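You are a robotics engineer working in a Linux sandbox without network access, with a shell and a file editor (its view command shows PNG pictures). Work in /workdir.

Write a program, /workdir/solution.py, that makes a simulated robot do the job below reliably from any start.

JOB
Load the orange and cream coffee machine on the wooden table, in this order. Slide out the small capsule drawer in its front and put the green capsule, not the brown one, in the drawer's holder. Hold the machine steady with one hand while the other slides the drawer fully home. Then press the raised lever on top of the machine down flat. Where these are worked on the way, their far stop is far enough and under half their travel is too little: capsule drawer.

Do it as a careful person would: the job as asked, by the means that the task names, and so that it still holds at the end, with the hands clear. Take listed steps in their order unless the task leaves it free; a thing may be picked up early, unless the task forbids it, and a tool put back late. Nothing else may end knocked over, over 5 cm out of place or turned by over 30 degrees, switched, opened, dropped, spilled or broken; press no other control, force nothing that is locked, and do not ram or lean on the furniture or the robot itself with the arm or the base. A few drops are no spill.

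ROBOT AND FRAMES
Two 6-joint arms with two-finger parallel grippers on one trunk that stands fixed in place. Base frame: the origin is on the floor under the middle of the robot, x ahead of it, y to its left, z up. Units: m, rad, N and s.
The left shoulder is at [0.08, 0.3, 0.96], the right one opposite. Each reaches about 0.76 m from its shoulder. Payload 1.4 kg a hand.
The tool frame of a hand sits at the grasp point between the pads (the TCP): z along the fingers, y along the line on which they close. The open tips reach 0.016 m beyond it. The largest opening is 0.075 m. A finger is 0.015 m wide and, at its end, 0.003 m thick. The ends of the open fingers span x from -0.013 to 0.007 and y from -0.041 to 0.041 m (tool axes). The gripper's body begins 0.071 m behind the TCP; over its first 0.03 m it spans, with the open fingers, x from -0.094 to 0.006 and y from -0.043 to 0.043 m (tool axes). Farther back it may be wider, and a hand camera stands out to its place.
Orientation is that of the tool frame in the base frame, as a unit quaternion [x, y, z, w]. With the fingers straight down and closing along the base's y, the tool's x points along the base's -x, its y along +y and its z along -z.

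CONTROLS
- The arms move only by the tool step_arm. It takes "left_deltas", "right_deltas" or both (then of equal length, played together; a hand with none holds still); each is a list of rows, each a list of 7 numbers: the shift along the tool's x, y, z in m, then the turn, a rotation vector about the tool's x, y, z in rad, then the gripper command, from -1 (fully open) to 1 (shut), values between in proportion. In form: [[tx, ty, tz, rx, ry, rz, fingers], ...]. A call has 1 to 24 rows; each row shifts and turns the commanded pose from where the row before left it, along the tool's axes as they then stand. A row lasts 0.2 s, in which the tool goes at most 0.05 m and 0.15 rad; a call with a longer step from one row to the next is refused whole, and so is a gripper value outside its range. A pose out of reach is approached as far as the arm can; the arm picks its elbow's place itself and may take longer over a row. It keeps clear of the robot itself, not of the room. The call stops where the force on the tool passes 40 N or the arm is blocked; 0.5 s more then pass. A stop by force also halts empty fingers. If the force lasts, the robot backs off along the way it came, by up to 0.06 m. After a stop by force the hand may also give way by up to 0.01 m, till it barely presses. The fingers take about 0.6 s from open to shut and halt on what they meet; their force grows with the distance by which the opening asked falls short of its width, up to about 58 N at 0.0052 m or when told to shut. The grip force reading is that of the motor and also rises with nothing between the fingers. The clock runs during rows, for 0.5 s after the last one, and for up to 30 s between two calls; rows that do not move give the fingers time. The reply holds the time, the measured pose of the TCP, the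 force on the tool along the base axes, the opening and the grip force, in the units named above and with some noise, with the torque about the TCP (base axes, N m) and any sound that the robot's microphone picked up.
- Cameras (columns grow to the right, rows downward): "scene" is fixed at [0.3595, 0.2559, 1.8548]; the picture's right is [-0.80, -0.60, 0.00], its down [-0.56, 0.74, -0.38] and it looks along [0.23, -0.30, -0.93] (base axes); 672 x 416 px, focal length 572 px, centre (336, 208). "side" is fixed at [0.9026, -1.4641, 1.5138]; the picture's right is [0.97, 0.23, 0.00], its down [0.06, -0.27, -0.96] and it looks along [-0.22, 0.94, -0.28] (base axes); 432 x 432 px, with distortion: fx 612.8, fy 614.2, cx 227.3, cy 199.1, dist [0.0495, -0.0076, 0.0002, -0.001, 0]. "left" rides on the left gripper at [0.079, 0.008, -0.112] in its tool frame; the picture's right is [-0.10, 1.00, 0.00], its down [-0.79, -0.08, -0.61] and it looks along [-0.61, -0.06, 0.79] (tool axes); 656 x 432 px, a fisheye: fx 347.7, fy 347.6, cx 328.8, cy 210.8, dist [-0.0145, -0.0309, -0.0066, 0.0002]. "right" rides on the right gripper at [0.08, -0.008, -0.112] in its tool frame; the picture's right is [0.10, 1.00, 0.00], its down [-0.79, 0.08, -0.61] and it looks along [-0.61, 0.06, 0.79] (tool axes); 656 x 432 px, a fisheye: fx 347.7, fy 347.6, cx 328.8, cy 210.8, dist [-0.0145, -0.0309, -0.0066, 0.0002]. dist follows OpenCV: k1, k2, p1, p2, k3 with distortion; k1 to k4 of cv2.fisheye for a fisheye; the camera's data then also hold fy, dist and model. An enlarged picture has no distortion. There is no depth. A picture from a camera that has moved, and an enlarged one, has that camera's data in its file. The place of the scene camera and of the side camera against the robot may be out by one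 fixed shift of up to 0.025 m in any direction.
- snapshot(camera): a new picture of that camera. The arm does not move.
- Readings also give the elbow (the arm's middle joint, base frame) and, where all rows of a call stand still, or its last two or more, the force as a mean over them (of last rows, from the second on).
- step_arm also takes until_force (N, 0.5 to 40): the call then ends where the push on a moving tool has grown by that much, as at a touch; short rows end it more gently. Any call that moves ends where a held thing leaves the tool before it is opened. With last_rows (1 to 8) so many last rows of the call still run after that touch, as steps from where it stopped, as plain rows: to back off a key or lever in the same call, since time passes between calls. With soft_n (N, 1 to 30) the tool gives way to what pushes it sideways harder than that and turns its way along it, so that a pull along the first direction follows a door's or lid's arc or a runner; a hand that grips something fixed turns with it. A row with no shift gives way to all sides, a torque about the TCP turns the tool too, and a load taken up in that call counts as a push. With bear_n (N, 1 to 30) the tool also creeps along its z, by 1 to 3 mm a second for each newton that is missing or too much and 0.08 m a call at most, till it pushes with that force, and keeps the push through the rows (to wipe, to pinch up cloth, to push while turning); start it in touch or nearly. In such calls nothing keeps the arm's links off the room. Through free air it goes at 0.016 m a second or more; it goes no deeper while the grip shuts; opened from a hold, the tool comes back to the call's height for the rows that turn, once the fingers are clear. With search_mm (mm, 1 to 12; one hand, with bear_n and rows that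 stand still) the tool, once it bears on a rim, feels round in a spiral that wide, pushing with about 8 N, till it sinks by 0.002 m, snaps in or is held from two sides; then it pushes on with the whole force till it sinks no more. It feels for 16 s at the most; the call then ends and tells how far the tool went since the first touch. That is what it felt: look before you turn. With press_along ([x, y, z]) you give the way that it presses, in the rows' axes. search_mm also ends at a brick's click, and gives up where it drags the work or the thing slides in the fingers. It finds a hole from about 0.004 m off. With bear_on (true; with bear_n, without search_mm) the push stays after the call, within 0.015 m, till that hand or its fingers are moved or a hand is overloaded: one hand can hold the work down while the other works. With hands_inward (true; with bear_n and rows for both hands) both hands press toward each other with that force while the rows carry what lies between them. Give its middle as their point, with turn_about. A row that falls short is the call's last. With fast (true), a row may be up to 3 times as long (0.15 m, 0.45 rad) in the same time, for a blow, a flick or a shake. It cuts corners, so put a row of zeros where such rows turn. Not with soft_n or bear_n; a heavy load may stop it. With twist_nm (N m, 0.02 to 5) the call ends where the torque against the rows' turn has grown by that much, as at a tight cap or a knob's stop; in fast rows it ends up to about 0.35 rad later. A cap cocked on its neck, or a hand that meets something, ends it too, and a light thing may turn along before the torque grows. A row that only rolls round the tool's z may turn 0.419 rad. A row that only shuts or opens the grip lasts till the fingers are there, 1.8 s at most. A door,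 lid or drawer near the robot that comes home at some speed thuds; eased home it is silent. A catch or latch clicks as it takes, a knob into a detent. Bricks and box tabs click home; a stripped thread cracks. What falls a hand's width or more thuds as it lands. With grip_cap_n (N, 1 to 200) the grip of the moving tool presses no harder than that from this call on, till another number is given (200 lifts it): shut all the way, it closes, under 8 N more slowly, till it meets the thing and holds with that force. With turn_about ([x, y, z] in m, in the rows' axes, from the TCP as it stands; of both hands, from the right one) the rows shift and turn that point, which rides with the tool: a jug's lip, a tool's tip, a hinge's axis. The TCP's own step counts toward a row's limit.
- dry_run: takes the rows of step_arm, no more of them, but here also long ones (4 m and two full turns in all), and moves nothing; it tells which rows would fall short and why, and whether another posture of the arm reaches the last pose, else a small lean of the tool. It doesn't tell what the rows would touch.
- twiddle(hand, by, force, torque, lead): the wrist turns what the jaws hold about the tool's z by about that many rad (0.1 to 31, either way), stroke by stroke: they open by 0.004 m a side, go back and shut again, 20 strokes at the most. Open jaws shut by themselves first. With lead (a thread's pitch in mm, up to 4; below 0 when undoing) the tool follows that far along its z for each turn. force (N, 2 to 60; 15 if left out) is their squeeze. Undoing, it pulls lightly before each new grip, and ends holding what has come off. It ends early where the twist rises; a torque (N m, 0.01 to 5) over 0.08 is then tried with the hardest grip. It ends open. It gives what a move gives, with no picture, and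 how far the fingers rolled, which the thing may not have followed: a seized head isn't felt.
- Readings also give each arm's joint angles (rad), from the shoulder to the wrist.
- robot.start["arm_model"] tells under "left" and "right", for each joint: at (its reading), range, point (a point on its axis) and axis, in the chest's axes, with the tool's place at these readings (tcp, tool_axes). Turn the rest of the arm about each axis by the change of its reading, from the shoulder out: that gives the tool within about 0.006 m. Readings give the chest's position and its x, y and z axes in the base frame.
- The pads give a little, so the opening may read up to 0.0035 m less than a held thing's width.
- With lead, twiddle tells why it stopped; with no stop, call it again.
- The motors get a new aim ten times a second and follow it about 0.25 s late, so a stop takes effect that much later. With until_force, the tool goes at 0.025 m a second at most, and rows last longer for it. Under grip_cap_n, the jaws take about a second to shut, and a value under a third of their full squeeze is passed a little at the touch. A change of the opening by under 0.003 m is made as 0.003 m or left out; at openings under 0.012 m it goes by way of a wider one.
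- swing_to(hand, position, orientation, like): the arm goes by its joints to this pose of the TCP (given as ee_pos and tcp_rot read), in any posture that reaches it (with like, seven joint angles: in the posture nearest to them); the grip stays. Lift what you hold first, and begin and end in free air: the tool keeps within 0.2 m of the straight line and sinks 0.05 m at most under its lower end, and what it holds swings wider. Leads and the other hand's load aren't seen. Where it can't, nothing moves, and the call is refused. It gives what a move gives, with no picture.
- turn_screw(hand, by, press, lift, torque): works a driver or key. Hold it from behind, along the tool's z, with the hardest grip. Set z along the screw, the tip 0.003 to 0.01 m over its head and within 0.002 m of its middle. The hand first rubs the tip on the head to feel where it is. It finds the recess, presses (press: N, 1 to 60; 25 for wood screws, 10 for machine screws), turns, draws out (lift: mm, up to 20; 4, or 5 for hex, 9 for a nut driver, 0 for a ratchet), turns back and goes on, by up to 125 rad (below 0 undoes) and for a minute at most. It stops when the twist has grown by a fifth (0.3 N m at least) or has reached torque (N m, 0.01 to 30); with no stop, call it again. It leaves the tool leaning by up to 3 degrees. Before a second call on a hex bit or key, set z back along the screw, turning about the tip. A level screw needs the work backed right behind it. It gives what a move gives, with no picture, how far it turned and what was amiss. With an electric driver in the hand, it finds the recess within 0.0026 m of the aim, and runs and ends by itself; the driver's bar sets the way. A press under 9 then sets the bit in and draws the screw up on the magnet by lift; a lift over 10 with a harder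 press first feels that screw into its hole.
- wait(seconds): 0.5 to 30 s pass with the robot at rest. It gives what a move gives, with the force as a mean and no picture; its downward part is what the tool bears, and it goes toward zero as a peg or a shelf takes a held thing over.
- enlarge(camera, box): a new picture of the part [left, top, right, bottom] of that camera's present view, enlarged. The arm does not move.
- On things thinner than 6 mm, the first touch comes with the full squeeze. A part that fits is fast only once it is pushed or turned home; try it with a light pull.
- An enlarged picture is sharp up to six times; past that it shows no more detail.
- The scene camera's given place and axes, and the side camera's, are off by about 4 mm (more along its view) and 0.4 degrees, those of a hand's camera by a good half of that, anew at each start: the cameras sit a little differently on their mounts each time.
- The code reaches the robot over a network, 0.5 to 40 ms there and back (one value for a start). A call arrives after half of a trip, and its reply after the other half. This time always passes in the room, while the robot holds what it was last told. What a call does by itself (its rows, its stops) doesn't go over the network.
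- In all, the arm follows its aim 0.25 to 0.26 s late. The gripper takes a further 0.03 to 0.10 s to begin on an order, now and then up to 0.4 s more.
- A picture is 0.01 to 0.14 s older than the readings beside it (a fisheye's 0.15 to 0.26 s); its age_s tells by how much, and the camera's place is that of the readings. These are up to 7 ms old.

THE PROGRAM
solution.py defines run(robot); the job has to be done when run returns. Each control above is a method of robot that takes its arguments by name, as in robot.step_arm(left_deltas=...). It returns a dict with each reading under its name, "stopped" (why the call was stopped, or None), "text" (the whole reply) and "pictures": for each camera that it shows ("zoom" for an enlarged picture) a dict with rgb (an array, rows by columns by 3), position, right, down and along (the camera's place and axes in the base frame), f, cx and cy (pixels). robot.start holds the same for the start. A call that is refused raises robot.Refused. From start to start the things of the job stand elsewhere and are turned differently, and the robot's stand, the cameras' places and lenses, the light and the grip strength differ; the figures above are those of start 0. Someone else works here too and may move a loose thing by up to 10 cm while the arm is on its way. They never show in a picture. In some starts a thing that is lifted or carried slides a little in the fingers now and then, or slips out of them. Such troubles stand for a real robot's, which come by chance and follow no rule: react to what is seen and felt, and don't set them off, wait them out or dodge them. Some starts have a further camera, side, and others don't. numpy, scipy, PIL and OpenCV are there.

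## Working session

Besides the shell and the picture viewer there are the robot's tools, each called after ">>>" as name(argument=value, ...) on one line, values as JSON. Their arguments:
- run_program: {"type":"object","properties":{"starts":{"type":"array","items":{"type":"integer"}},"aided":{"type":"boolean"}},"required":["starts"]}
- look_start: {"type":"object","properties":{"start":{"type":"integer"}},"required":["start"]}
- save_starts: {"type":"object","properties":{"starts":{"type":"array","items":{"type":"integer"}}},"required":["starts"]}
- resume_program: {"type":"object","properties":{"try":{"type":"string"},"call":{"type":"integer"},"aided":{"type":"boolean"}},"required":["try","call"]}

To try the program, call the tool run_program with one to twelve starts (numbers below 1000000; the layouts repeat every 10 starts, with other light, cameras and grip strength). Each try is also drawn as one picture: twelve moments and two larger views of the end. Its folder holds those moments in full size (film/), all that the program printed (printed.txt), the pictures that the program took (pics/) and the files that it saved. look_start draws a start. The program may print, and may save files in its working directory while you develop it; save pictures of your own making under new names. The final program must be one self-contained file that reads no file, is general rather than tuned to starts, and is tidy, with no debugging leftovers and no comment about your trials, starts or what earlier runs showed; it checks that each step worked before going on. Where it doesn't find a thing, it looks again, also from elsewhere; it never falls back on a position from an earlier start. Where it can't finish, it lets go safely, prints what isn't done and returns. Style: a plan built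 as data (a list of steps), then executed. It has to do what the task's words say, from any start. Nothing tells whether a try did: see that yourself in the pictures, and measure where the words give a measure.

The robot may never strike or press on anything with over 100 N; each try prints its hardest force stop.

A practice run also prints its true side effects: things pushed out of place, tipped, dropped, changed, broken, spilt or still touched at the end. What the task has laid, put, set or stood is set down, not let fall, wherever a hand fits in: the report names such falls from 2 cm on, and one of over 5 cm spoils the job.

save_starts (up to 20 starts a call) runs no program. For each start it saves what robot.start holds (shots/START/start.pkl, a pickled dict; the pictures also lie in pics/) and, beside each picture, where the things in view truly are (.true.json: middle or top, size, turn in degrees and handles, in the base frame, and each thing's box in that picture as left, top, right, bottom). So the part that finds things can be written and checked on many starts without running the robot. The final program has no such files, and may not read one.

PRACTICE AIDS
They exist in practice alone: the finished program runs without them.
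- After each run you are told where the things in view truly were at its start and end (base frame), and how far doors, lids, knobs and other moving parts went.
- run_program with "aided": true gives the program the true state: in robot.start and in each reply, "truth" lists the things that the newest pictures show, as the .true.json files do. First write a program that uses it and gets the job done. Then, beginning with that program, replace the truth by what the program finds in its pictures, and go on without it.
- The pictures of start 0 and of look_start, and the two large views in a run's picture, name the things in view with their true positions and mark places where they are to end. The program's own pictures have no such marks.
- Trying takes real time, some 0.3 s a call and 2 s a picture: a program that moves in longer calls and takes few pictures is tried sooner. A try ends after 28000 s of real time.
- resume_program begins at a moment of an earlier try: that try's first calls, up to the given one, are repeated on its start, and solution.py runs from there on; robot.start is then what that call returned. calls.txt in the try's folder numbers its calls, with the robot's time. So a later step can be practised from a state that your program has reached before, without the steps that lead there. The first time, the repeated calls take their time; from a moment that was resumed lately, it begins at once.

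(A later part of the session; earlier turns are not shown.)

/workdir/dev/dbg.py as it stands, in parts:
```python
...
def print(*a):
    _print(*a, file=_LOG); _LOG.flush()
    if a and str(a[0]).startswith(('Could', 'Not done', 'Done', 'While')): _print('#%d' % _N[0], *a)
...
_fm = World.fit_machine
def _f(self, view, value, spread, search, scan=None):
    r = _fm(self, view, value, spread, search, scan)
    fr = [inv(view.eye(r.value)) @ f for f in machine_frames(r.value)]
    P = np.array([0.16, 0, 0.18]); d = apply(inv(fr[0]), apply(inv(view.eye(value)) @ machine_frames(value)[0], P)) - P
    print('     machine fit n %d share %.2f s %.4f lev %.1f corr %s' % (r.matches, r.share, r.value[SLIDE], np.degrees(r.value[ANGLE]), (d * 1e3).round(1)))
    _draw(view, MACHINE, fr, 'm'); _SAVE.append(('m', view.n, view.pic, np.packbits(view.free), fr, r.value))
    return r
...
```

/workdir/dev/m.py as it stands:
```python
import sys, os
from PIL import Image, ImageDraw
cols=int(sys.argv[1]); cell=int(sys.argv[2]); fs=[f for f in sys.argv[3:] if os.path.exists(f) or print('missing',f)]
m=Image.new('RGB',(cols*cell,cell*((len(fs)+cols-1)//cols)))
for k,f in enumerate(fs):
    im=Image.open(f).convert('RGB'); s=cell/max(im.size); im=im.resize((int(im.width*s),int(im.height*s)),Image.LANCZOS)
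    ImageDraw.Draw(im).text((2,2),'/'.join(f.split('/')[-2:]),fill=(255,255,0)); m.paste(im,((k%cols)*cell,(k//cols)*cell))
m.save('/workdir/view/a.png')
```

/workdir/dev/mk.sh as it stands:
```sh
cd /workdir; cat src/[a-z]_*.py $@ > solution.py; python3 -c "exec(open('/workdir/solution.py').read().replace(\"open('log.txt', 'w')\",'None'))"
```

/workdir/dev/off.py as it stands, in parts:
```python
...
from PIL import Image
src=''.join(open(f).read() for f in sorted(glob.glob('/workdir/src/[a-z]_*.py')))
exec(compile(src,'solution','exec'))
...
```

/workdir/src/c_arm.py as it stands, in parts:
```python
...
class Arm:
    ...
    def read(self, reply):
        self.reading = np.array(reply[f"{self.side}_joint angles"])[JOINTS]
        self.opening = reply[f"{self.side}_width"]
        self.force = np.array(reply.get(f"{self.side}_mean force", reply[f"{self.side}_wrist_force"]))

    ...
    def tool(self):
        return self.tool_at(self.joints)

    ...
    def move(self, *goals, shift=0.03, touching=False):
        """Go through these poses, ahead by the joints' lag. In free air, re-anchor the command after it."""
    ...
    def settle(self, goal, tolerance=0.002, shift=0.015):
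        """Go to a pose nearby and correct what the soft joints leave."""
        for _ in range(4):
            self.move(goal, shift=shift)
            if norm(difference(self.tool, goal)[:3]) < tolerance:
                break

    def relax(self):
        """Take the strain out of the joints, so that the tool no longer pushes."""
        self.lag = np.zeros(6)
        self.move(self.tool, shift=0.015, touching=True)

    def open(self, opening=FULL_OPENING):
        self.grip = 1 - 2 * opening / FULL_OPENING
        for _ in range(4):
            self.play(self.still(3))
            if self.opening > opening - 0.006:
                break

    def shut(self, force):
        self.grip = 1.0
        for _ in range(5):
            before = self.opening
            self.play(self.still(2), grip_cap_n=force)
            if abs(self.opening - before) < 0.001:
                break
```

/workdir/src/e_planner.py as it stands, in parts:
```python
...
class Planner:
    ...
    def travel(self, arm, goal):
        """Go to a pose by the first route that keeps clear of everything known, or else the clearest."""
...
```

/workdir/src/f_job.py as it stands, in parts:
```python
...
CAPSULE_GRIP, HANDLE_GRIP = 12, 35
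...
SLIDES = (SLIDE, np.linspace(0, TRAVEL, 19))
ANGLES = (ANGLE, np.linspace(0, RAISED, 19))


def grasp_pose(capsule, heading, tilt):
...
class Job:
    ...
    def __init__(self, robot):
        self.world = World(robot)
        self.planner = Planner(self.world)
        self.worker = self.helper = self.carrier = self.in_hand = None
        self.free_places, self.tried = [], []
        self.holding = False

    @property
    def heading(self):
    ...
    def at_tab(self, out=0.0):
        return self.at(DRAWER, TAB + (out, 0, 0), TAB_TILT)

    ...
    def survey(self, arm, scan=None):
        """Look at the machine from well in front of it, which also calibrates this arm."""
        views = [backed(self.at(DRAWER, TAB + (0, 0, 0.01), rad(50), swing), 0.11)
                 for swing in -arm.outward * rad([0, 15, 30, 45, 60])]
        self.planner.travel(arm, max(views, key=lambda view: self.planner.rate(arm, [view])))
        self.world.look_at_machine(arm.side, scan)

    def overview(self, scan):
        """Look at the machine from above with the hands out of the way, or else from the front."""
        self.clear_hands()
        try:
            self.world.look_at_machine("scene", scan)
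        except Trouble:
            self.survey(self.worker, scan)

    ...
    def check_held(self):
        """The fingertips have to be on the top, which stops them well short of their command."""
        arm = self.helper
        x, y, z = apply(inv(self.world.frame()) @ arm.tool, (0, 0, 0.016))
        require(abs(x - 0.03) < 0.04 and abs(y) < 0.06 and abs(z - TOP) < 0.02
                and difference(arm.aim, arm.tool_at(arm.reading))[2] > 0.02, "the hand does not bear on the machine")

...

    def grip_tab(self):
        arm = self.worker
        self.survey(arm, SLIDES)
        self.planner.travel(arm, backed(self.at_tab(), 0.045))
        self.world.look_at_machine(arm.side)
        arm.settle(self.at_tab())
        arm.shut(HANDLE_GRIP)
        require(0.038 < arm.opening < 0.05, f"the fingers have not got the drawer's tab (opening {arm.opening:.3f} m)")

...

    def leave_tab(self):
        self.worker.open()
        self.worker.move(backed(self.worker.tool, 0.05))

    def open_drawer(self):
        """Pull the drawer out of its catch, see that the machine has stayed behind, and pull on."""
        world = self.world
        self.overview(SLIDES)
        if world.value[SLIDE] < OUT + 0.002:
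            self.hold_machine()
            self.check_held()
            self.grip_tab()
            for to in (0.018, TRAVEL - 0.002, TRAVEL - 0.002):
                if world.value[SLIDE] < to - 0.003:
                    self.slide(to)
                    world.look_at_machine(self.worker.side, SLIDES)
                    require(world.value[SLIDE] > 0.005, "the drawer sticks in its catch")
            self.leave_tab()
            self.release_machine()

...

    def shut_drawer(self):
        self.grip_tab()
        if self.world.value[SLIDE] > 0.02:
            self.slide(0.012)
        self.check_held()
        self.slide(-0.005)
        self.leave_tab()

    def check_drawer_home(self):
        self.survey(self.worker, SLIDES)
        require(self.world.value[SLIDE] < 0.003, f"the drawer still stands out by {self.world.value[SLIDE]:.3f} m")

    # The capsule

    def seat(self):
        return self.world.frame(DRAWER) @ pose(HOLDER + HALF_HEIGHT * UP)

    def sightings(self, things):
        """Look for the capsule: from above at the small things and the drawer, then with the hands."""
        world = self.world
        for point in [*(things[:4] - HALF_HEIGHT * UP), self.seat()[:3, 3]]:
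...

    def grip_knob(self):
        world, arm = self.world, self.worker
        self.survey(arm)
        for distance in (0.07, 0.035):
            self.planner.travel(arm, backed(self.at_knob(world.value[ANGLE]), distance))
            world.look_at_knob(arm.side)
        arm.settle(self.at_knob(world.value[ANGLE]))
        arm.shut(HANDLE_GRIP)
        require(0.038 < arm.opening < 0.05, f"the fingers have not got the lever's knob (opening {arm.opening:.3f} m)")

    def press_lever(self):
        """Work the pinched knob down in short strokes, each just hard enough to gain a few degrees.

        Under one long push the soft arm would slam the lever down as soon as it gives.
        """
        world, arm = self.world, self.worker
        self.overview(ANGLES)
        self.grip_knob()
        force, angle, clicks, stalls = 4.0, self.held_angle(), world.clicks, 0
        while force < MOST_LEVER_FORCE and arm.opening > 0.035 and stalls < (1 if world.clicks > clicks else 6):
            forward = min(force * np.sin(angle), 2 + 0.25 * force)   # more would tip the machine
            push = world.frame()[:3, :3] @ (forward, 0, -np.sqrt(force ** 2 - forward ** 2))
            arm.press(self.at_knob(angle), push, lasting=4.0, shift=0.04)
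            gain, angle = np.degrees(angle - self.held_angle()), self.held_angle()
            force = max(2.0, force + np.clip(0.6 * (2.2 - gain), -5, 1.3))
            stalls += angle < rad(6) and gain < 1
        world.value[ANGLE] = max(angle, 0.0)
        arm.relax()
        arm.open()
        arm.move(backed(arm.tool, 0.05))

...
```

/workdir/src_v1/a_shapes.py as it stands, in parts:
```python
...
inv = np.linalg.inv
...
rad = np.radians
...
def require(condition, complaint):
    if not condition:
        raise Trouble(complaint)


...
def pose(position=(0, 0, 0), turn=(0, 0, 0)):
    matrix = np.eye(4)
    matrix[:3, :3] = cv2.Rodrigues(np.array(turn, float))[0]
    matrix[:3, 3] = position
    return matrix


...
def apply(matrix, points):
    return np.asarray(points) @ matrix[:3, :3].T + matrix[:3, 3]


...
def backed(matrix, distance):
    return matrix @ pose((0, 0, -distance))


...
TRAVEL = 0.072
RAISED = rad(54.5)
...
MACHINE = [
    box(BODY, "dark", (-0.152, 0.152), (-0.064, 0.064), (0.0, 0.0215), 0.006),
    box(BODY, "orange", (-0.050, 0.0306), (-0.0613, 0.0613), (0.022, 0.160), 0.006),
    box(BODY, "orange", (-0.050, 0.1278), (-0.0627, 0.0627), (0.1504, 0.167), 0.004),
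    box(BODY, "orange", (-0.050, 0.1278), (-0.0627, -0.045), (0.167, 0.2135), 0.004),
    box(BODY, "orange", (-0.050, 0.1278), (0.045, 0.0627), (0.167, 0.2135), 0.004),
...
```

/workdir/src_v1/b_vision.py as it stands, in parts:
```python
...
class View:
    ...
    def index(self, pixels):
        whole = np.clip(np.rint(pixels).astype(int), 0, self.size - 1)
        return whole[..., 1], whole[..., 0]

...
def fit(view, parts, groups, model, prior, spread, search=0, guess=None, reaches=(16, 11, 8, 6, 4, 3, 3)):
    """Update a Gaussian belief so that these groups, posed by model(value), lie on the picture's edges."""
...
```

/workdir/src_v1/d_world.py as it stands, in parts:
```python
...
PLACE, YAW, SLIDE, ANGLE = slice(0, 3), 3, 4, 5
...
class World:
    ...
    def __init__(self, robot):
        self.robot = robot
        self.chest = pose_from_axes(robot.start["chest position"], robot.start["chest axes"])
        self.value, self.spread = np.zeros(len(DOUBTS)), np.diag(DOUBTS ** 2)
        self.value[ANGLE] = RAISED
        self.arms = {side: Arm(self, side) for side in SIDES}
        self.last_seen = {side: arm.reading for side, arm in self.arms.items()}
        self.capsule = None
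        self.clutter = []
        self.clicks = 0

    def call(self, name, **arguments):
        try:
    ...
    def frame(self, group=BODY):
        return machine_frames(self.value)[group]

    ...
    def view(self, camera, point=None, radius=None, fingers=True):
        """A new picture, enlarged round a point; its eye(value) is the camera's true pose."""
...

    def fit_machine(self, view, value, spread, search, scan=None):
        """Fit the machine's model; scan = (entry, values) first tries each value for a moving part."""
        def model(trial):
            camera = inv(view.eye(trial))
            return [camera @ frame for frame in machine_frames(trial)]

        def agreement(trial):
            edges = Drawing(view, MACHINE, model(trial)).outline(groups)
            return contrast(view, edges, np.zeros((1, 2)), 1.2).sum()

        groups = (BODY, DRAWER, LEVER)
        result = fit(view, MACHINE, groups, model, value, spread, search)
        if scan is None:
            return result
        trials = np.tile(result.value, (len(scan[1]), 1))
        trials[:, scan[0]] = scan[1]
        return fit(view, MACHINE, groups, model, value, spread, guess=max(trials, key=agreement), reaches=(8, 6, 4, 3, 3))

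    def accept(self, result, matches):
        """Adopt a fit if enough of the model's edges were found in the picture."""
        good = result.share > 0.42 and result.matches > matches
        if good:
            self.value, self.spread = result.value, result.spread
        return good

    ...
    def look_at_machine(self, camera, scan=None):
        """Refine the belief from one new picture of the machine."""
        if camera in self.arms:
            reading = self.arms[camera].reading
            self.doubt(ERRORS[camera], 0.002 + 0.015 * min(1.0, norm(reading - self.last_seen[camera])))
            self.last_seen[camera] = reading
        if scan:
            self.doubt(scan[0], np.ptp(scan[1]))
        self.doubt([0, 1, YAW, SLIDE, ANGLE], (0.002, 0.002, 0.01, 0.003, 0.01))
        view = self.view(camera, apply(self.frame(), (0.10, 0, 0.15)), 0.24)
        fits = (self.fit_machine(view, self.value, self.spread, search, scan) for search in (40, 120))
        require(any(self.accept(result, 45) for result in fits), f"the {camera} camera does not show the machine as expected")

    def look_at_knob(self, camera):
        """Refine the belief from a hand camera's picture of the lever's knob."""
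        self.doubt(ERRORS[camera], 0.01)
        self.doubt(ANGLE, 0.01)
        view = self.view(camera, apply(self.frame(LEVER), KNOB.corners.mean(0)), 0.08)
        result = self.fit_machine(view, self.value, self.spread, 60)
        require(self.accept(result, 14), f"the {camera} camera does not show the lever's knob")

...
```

```bash
cd /workdir; for r in 018_start79 018_start46; do echo == $r; awk '/click/{c++} c>=2' runs/$r/log.txt | cut -c1-150 | grep -E "pic|fit|Could|click" | head -24; done; echo; head -22 runs/018_start21/log.txt | cut -c1-150
```

```text
== 018_start79
  #147 t205.9 l n5  uvz [141.6   2.8 262.9] F(uvz) [-0.1 -1.   0. ] w 0.0417  ['heard: click'] err [ -3   9  25  74 -13  -6]
  #153 pic scene lev=0.0
     machine fit n 98 share 0.72 s 0.0008 lev 13.9 corr [-0.1 -0.1  0. ]
Could not press the lever flat: the lever stands at 14 degrees.
  #156 pic scene
  #157 pic scene
     machine fit n 98 share 0.77 s 0.0007 lev 13.0 corr [15.1  5.5 44. ]
     machine fit n 97 share 0.72 s 0.0007 lev 13.7 corr [-1.9 -3.6 -4.3]
     machine fit n 100 share 0.79 s 0.0007 lev 13.3 corr [19.1 -5.9 44.1]
  #158 pic scene
     machine fit n 91 share 0.69 s 0.0007 lev 19.5 corr [-0.   0.1  0.3]
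  #160 pic left
     machine fit n 111 share 0.55 s 0.0006 lev 19.6 corr [-4.6  0.6  5.7]
  #162 pic left
     machine fit n 66 share 0.39 s 0.0005 lev 19.5 corr [-1.7  0.3  0.5]
Could not press the lever flat: the left camera does not show the lever's knob.
  #166 pic scene
  #167 pic scene
     machine fit n 95 share 0.72 s 0.0006 lev 19.6 corr [15.2  4.8 44.1]
     machine fit n 96 share 0.73 s 0.0007 lev 19.6 corr [-1.8 -4.3 -4.3]
     machine fit n 94 share 0.71 s 0.0007 lev 19.5 corr [19.1 -6.4 43.9]
  #168 pic scene
     machine fit n 97 share 0.73 s 0.0007 lev 13.2 corr [-0.1  0.  -0. ]
  #170 pic left
== 018_start46
  #149 t219.7 r n6  uvz [141.4  -4.9 262.4] F(uvz) [ 0.3  1.4 -0.3] w 0.0418  ['heard: click'] err [-2  7 13 90  5 -5]
  #155 pic scene C=[0.548,-0.005,0.939]/0 lev=0.4
     machine fit n 136 share 0.80 s 0.0005 lev 3.5 corr [-0.1 -0.7 -0. ]
Could not press the lever flat: the lever stands at 4 degrees.
  #158 pic scene
  #159 pic scene
     machine fit n 136 share 0.79 s 0.0004 lev 3.5 corr [ 33.9 -17.4  93.3]
     machine fit n 135 share 0.78 s 0.0005 lev 3.5 corr [-2.4 -1.7 -4.9]
     machine fit n 131 share 0.76 s 0.0005 lev 3.5 corr [16.3 -7.6 44.1]
  #160 pic scene
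     machine fit n 139 share 0.79 s 0.0005 lev -2.8 corr [ 0.3 -0.1  0.8]
  #162 pic right
     machine fit n 119 share 0.62 s 0.0020 lev -2.1 corr [-3.4  7.4  1. ]
  #164 pic right
     machine fit n 181 share 0.58 s 0.0003 lev -1.8 corr [-0.8 -2.3  2.6]
  #166 pic right
     machine fit n 154 share 0.53 s 0.0002 lev -1.8 corr [ 0.  -0.3 -1.2]
  #182 pic scene lev=-0.0
     machine fit n 137 share 0.80 s 0.0003 lev 3.4 corr [ 1.7 -2.7  0.1]
Could not press the lever flat: the lever stands at 3 degrees.
  #185 pic scene
  #186 pic scene
     machine fit n 138 share 0.80 s 0.0003 lev 3.3 corr [ 35.2 -16.5  91.8]
     machine fit n 135 share 0.79 s 0.0003 lev 3.3 corr [-5.1  0.2 -6.2]

> find_machine
  #1 pic scene s=0.0001 C=[0.419,-0.075,0.764]/0 M=[0.667,0.023]/-69.0/0 lev=54.3 C=[0.4,-0.24,0.764]/0
  #2 pic scene
     machine fit n 127 share 0.85 s -0.0000 lev 54.5 corr [26.4 14.4 84.8]
     machine fit n 126 share 0.84 s -0.0000 lev 54.6 corr [13.1 -0.8 37.3]
     machine fit n 126 share 0.84 s -0.0000 lev 54.5 corr [26.4  1.9 84.6]
> open_drawer
> overview 
> clear_hands
  #3 t2.3 l n6  uvz [ 184.  -362.9  230.2] F(uvz) [-4.   0.8  3.4] w 0.0750  
  #4 t4.1 r n6  uvz [395.8 198.5 230.7] F(uvz) [-2.   1.1  0.2] w 0.0750  
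  #5 pic scene
     machine fit n 131 share 0.83 s 0.0001 lev 54.5 corr [0.3 0.2 1.1]
> hold_machine
> survey left
  #6 t7.5 l n13  uvz [242.6 -22.5 258.5] F(uvz) [ 0.7 -5.7 -3. ] w 0.0750  
  #7 pic left
     machine fit n 67 share 0.34 s -0.0003 lev 54.5 corr [  7.1 -29.4 -18. ]
     machine fit n 67 share 0.34 s -0.0003 lev 54.5 corr [  7.1 -29.4 -18. ]
!! survey the left camera does not show the machine as expected
!! hold_machine the left camera does not show the machine as expected
!! open_drawer the left camera does not show the machine as expected
```

```bash
cd /workdir && for r in 018_start0 018_start21 018_start52 018_start64 018_start79 018_start46; do echo == $r; awk '/> open_drawer/{p=1} /> take_capsule/{p=0} p' runs/$r/log.txt | awk '/> slide/{q=1} q' | grep -E "^  #.* n|fit|pic" | sed -e 's/machine fit//; s/w 0.0[0-9]*//' | awk '{$1=$1};1' | cut -c1-110 | grep -vE " n2 |n3 " | head -12; done
```

```text
== 018_start0
#25 t32.3 l n4 uvz [174.9 3.3 179.7] F(uvz) [-5.1 1.9 0.2]
#28 pic left s=0.0134
n 92 share 0.54 s 0.0148 lev 54.5 corr [-3.6 -1. 1.4]
#29 t37.5 l n11 uvz [228.3 4.3 181.8] F(uvz) [-5.1 3.5 1. ]
#32 pic left s=0.0700
n 108 share 0.64 s 0.0690 lev 54.5 corr [ 1.4 -2.6 -1.7]
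#35 t44.0 r n5 uvz [ 43.1 53.7 253.3] F(uvz) [10.7 4.5 -3.3]
#36 t45.3 r n4 uvz [ 56. 90.3 292.2] F(uvz) [ 0.5 -0.8 -2.1]
#37 t48.8 r n14 uvz [257.6 385.6 240.1] F(uvz) [-3. -0.3 2.6]
#39 t51.7 l n4 uvz [315.6 -0.2 259.4] F(uvz) [-0.4 -1.3 -2.7]
#40 pic left
n 146 share 0.72 s 0.0702 lev 54.5 corr [-2. -1. -1.9]
== 018_start21
#35 t44.5 r n5 uvz [177.2 -0.5 177.9] F(uvz) [-5.7 0.1 0.1]
#37 pic right s=0.0186 lev=54.4
n 106 share 0.63 s 0.0100 lev 54.6 corr [ 0.1 2. -0.9]
#38 t48.8 r n12 uvz [231.6 1.6 173.8] F(uvz) [-10.1 -1.9 -2.1]
#42 pic right s=0.0720 M=[0.663,0.021]/-69.0/0
n 122 share 0.72 s 0.0807 lev 54.6 corr [-3.4 0.4 2.2]
#45 t56.1 l n5 uvz [ 43.6 -52.1 251.3] F(uvz) [ 1.2 -1. -0.4]
#46 t57.5 l n4 uvz [ 47.6 -88.7 291.1] F(uvz) [-0.5 0.5 -1.1]
#47 t60.5 l n12 uvz [ 183.5 -362.6 242.5] F(uvz) [-2.8 1.6 1.7]
#49 t63.3 r n4 uvz [325.1 -0.9 258.7] F(uvz) [-0.4 1.4 -2.2]
#50 pic right
n 138 share 0.72 s 0.0748 lev 54.6 corr [-0.6 -1.7 6.1]
== 018_start52
#24 t31.1 l n5 uvz [175.3 0.9 179.7] F(uvz) [-4.1 2.5 -0.5]
#27 pic left s=0.0170
n 129 share 0.75 s 0.0232 lev 54.8 corr [ 0.2 -1.5 -0.7]
#28 t35.9 l n10 uvz [222.2 -1.1 178.7] F(uvz) [-2.6 -2.1 -1.7]
#31 pic left s=0.0632
n 121 share 0.79 s 0.0558 lev 54.8 corr [-0.5 0.3 0.1]
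#32 t39.5 l n4 uvz [233.2 -1. 179.8] F(uvz) [-5.3 3.6 -0.7]
#37 pic left s=0.0720 M=[0.6,0.03]/-90.0/0
n 107 share 0.69 s 0.0557 lev 54.8 corr [-2. -0.6 -0.4]
#40 t47.8 r n5 uvz [ 43.8 50.5 254.4] F(uvz) [-0.1 -0.1 -0.6]
#41 t49.1 r n4 uvz [ 56.3 85.3 298.3] F(uvz) [-0.4 -0.9 -2.2]
#42 t52.1 r n12 uvz [246.3 325.6 243.8] F(uvz) [-2.9 -0.5 1.5]
== 018_start64
#24 t31.8 r n5 uvz [172.7 1.6 179.6] F(uvz) [-4.7 2.6 -1.7]
#26 pic right s=0.0142
n 120 share 0.68 s 0.0196 lev 54.5 corr [ 0. -1.5 -0.4]
#27 t35.6 r n10 uvz [222.8 -0.4 179.2] F(uvz) [-4.2 1.3 -0.3]
#29 pic right s=0.0642
n 116 share 0.74 s 0.0677 lev 54.5 corr [-0.5 0.4 0.3]
#32 t40.9 l n5 uvz [ 40.7 -52.5 254.8] F(uvz) [-0.8 1.5 0.4]
#33 t42.2 l n4 uvz [ 43.5 -88.1 296.9] F(uvz) [-0.8 4.7 1.5]
#34 t45.6 l n14 uvz [ -1.2 -444.1 250.4] F(uvz) [-1. 2.9 1.3]
#36 t48.4 r n4 uvz [313.6 -0.7 260.2] F(uvz) [-0.4 -2.1 -1.8]
#37 pic right
n 152 share 0.76 s 0.0631 lev 54.5 corr [-0.8 1.4 -1.4]
== 018_start79
#29 t36.6 l n5 uvz [179.5 1.5 175.1] F(uvz) [-4.2 1.7 0.8]
#31 pic left s=0.0186 M=[0.627,-0.017]/-105.0/0
n 96 share 0.59 s 0.0275 lev 54.1 corr [-0.3 -0.9 -1.5]
#32 t40.3 l n9 uvz [224.1 0.7 172.3] F(uvz) [-5.7 2.9 -0.4]
#34 pic left s=0.0635
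n 111 share 0.67 s 0.0737 lev 54.1 corr [-1.2 -0.6 1.2]
#37 t45.6 r n5 uvz [ 40.8 52.4 256.8] F(uvz) [-3.5 -1.6 0.8]
#38 t47.0 r n4 uvz [ 44. 86. 303.] F(uvz) [ 1.4 -0.1 -1.3]
#39 t50.0 r n12 uvz [187.1 346.5 246. ] F(uvz) [-2.7 -1.8 1.3]
#41 t52.9 l n4 uvz [318.1 -0.6 258.4] F(uvz) [ 1.9 -1.5 -4.3]
#42 pic left
n 140 share 0.71 s 0.0638 lev 54.1 corr [1.3 0.3 1.9]
== 018_start46
#26 t34.2 r n4 uvz [170.4 -2. 177.8] F(uvz) [-6.1 -2.1 -0.9]
#29 pic right s=0.0127
n 95 share 0.57 s 0.0264 lev 54.4 corr [ 0.7 1. -0.2]
#30 t39.1 r n9 uvz [219.7 -2.5 177.9] F(uvz) [-4.2 -2.1 -0.3]
#33 pic right s=0.0577 lev=54.4
n 93 share 0.60 s 0.0595 lev 54.4 corr [-2.5 1. -0.1]
#37 pic right s=0.0694
n 110 share 0.67 s 0.0705 lev 54.4 corr [-0.6 1.3 -0.3]
#40 t49.0 l n5 uvz [ 38.4 -50.8 256.9] F(uvz) [ 2.5 -1.3 -1.8]
#41 t50.4 l n4 uvz [ 40.1 -88.9 295.7] F(uvz) [-0.5 1.3 -1.5]
#42 t53.4 l n12 uvz [ 182.5 -349.6 247.2] F(uvz) [-2.1 0.9 2.1]
#44 t56.3 r n4 uvz [314.9 1. 258.2] F(uvz) [-1. 0.2 -3.3]
```

```bash
cd /workdir && R=runs/018_start79; python3 dev/m.py 3 500 $R/v153_m.jpg $R/v160_m.jpg $R/v162_m.jpg runs/018_start46/v155_m.jpg runs/018_start21/v007_m.jpg runs/018_start52/v037_m.jpg
```

```text
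(no output)
```

View /workdir/view/a.png

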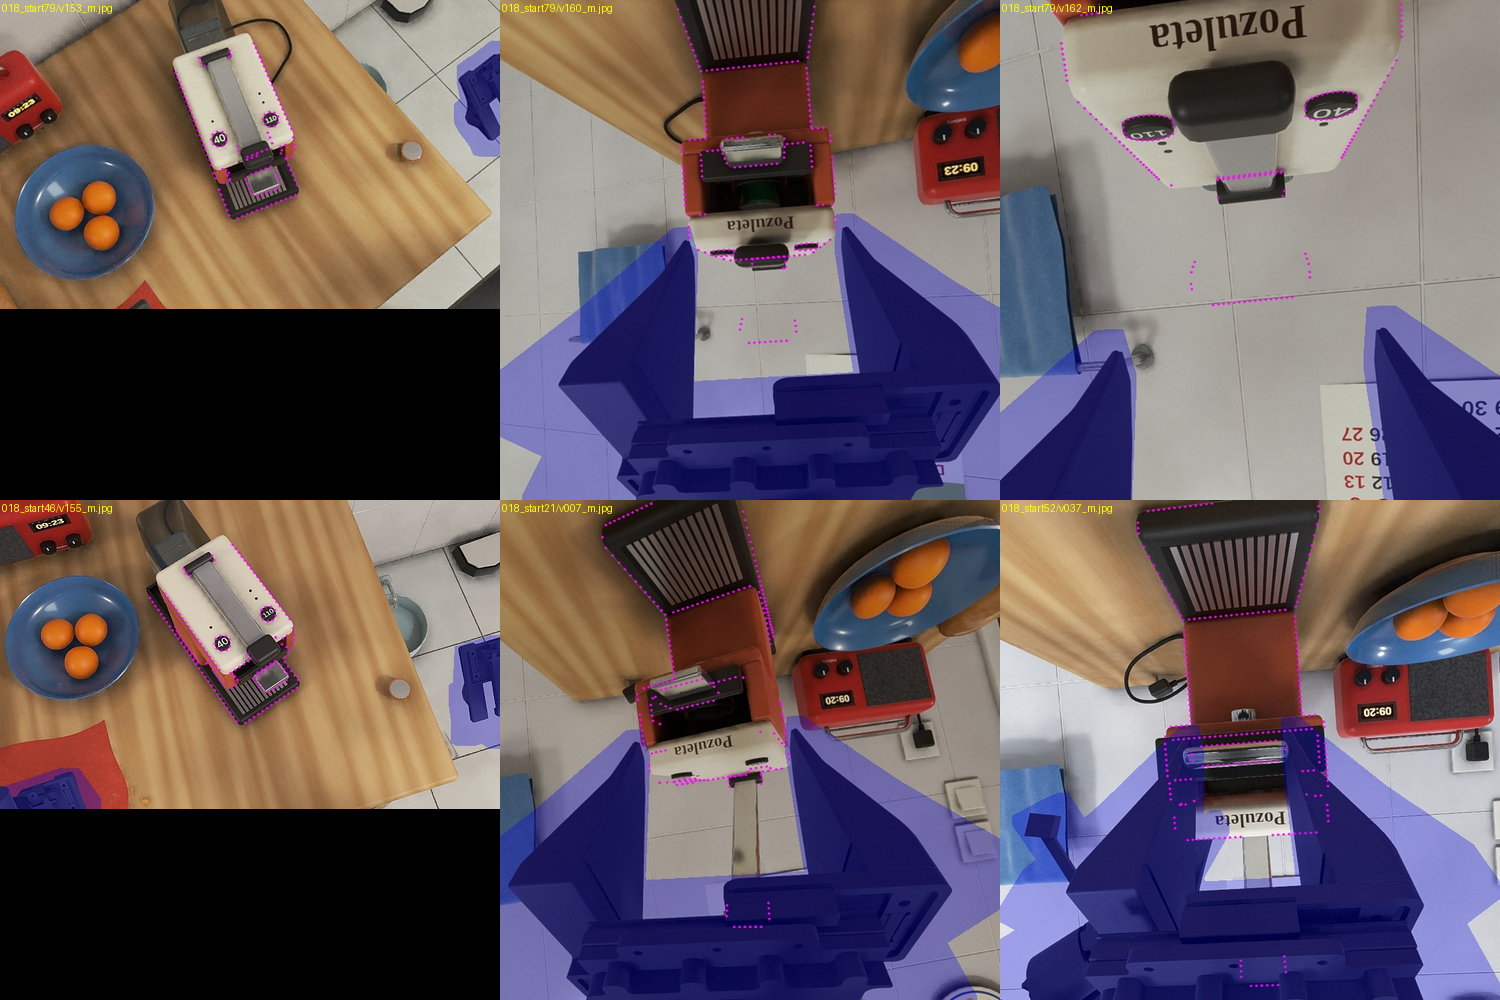

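```bash
cd /workdir && cat > dev/ed.py <<'EOF'
def sub(f, a, b):
    s = open(f).read(); assert s.count(a) == 1, (f, a, s.count(a)); open(f, 'w').write(s.replace(a, b))
def between(f, a, b, new):
    s = open(f).read(); i = s.index(a); j = s.index(b, i); open(f, 'w').write(s[:i] + new + s[j:])
A, B, C, D, E, F, G = ['/workdir/src/' + n + '.py' for n in 'a_shapes b_vision c_arm d_world e_planner f_job g_plan'.split()]
EOF
python3 - <<'EOF'
exec(open('/workdir/dev/ed.py').read())
sub(D, 'def fit_machine(self, view, value, spread, search, scan=None):', 'def fit_machine(self, view, value, spread, search, scan=None, guess=None):')
sub(D, 'result = fit(view, MACHINE, groups, model, value, spread, search)', 'result = fit(view, MACHINE, groups, model, value, spread, search, guess)')
sub(D, "        self.clicks = 0\n", "        self.clicks = 0\n        self.chance = np.random.default_rng(0)\n")
between(D, '        fits = (self.fit_machine(view, self.value', '    def look_at_knob', '''        best = self.fit_machine(view, self.value, self.spread, 40, scan)
        for guess in self.chance.multivariate_normal(self.value, self.spread, 8):
            if best.share < 0.6:
                guess[[SLIDE, ANGLE]] = self.value[[SLIDE, ANGLE]]
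                other = self.fit_machine(view, self.value, self.spread, 120, scan, guess)
                best = max(best, other, key=lambda result: result.matches)
        require(self.accept(best, 45), f"the {camera} camera does not show the machine as expected")

''')
sub(F, 'ANGLES = (ANGLE, np.linspace(0, RAISED, 19))\n', 'ANGLES = (ANGLE, np.linspace(0, RAISED, 19))\nLOW_ANGLES = (ANGLE, rad(np.linspace(0, 33, 23)))\n')
sub(F, '        self.holding = False\n\n    @property', '        self.holding = self.latched = False\n        self.tab_grip = 0.0   # how far the tool is in front of the drawer\'s origin\n\n    @property')
between(F, '    def grip_tab(', '    def leave_tab(', '''    def held_slide(self):
        return apply(inv(self.world.frame()), self.worker.tool[:3, 3])[0] - self.tab_grip

    def grip_tab(self):
        arm = self.worker
        self.survey(arm, SLIDES)
        self.planner.travel(arm, backed(self.at_tab(), 0.045))
        self.world.look_at_machine(arm.side)
        arm.settle(self.at_tab())
        arm.shut(HANDLE_GRIP)
        require(0.038 < arm.opening < 0.05, f"the fingers have not got the drawer's tab ({arm.opening:.3f} m open)")
        self.tab_grip += self.held_slide() - self.world.value[SLIDE]

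    def slide(self, to, done):
        """Move the gripped drawer to stand out by this much, pushing harder until done() says so."""
        arm, world = self.worker, self.world
        start, way = arm.tool, to - self.held_slide()
        for lead in np.arange(0, 0.045, 0.004):
            arm.move(pose((way + np.sign(way) * lead) * world.frame()[:3, 0]) @ start, shift=0.006, touching=True)
            if done():
                break
        arm.relax()
        world.value[SLIDE] = np.clip(self.held_slide(), 0, TRAVEL)

''')
between(F, '            for to in (0.018', '            self.leave_tab()', '''            for to in (0.018, TRAVEL - 0.001, TRAVEL - 0.001):
                if self.held_slide() < to - 0.004:
                    self.slide(to, lambda: self.held_slide() > to - 0.002)
                    world.look_at_machine(self.worker.side)
                    world.value[SLIDE] = np.clip(self.held_slide(), 0, TRAVEL)
                    require(world.value[SLIDE] > 0.006, "the drawer sticks in its catch")
''')
between(F, '    def shut_drawer(', '    # The capsule', '''    def shut_drawer(self):
        world = self.world
        self.grip_tab()
        clicks = world.clicks
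        if self.held_slide() > 0.02:
            self.slide(0.012, lambda: self.held_slide() < 0.016)
        self.check_held()
        self.slide(-0.005, lambda: world.clicks > clicks or self.held_slide() < -0.010)
        self.latched = world.clicks > clicks
        self.leave_tab()

    def check_drawer_home(self):
        self.survey(self.worker, SLIDES)
        out = self.world.value[SLIDE]
        require(out < (0.004 if self.latched else 0.0012), f"the drawer still stands out by {out:.3f} m")

''')
sub(F, '''    def grip_knob(self):
        world, arm = self.world, self.worker
        self.survey(arm)
''', '''    def look_at_lever(self):
        """A steep lever shows its angle from above, a low one from the front."""
        self.overview(ANGLES)
        self.survey(self.worker, LOW_ANGLES if self.world.value[ANGLE] < rad(28) else None)

    def grip_knob(self):
        world, arm = self.world, self.worker
        self.look_at_lever()
''')
sub(F, '        self.overview(ANGLES)\n        self.grip_knob()', '        self.grip_knob()')
sub(F, '        self.overview(ANGLES)\n        angle =', '        self.look_at_lever()\n        angle =')
sub('/workdir/dev/dbg.py', '''def _f(self, view, value, spread, search, scan=None):
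    r = _fm(self, view, value, spread, search, scan)''', '''def _f(self, view, value, spread, search, scan=None, guess=None):
    r = _fm(self, view, value, spread, search, scan, guess)
    if guess is not None and r.matches <= view.top: return r
    view.top = r.matches''')
sub('/workdir/dev/dbg.py', "print('     machine fit n", "print('     machine' + (' RE' if guess is not None else ' ') + 'fit n")
EOF
sh dev/mk.sh dev/dbg.py
cat > dev/sum.py <<'EOF'
import sys, re, glob
for d in sorted(sum([glob.glob('/workdir/runs/' + a + '_start*') for a in sys.argv[1:]], [])):
    L = open(d + '/log.txt').read().splitlines()
    sh, cor, se, s, cur = [], [], [], 0, ''
    for i, l in enumerate(L):
        m = re.search(r' s=([\d.-]+)', l)
        if m: s = float(m[1])
        m = re.search(r'fit n (\d+) share ([\d.]+) s ([\d.-]+) lev ([\d.-]+) corr \[(.*)\]', l)
        if m and not (i + 1 < len(L) and 'fit n' in L[i + 1]):
            sh.append(float(m[2])); cor.append(round(sum(float(x) ** 2 for x in m[5].split()) ** .5)); se.append(round(1e3 * (float(m[3]) - s))); lev = m[4]
    print(d[-14:], 'minshare', sorted(sh)[:3], 'refits', sum('REfit' in l for l in L), 'corr', cor[1:], 'slide err', [x for x in se if abs(x) > 1], 'lev', lev, 'clicks', sum('click' in l for l in L), 'stops', sum('stopped' in l for l in L), L[-1][-7:])
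EOF
```

```text
(no output)
```

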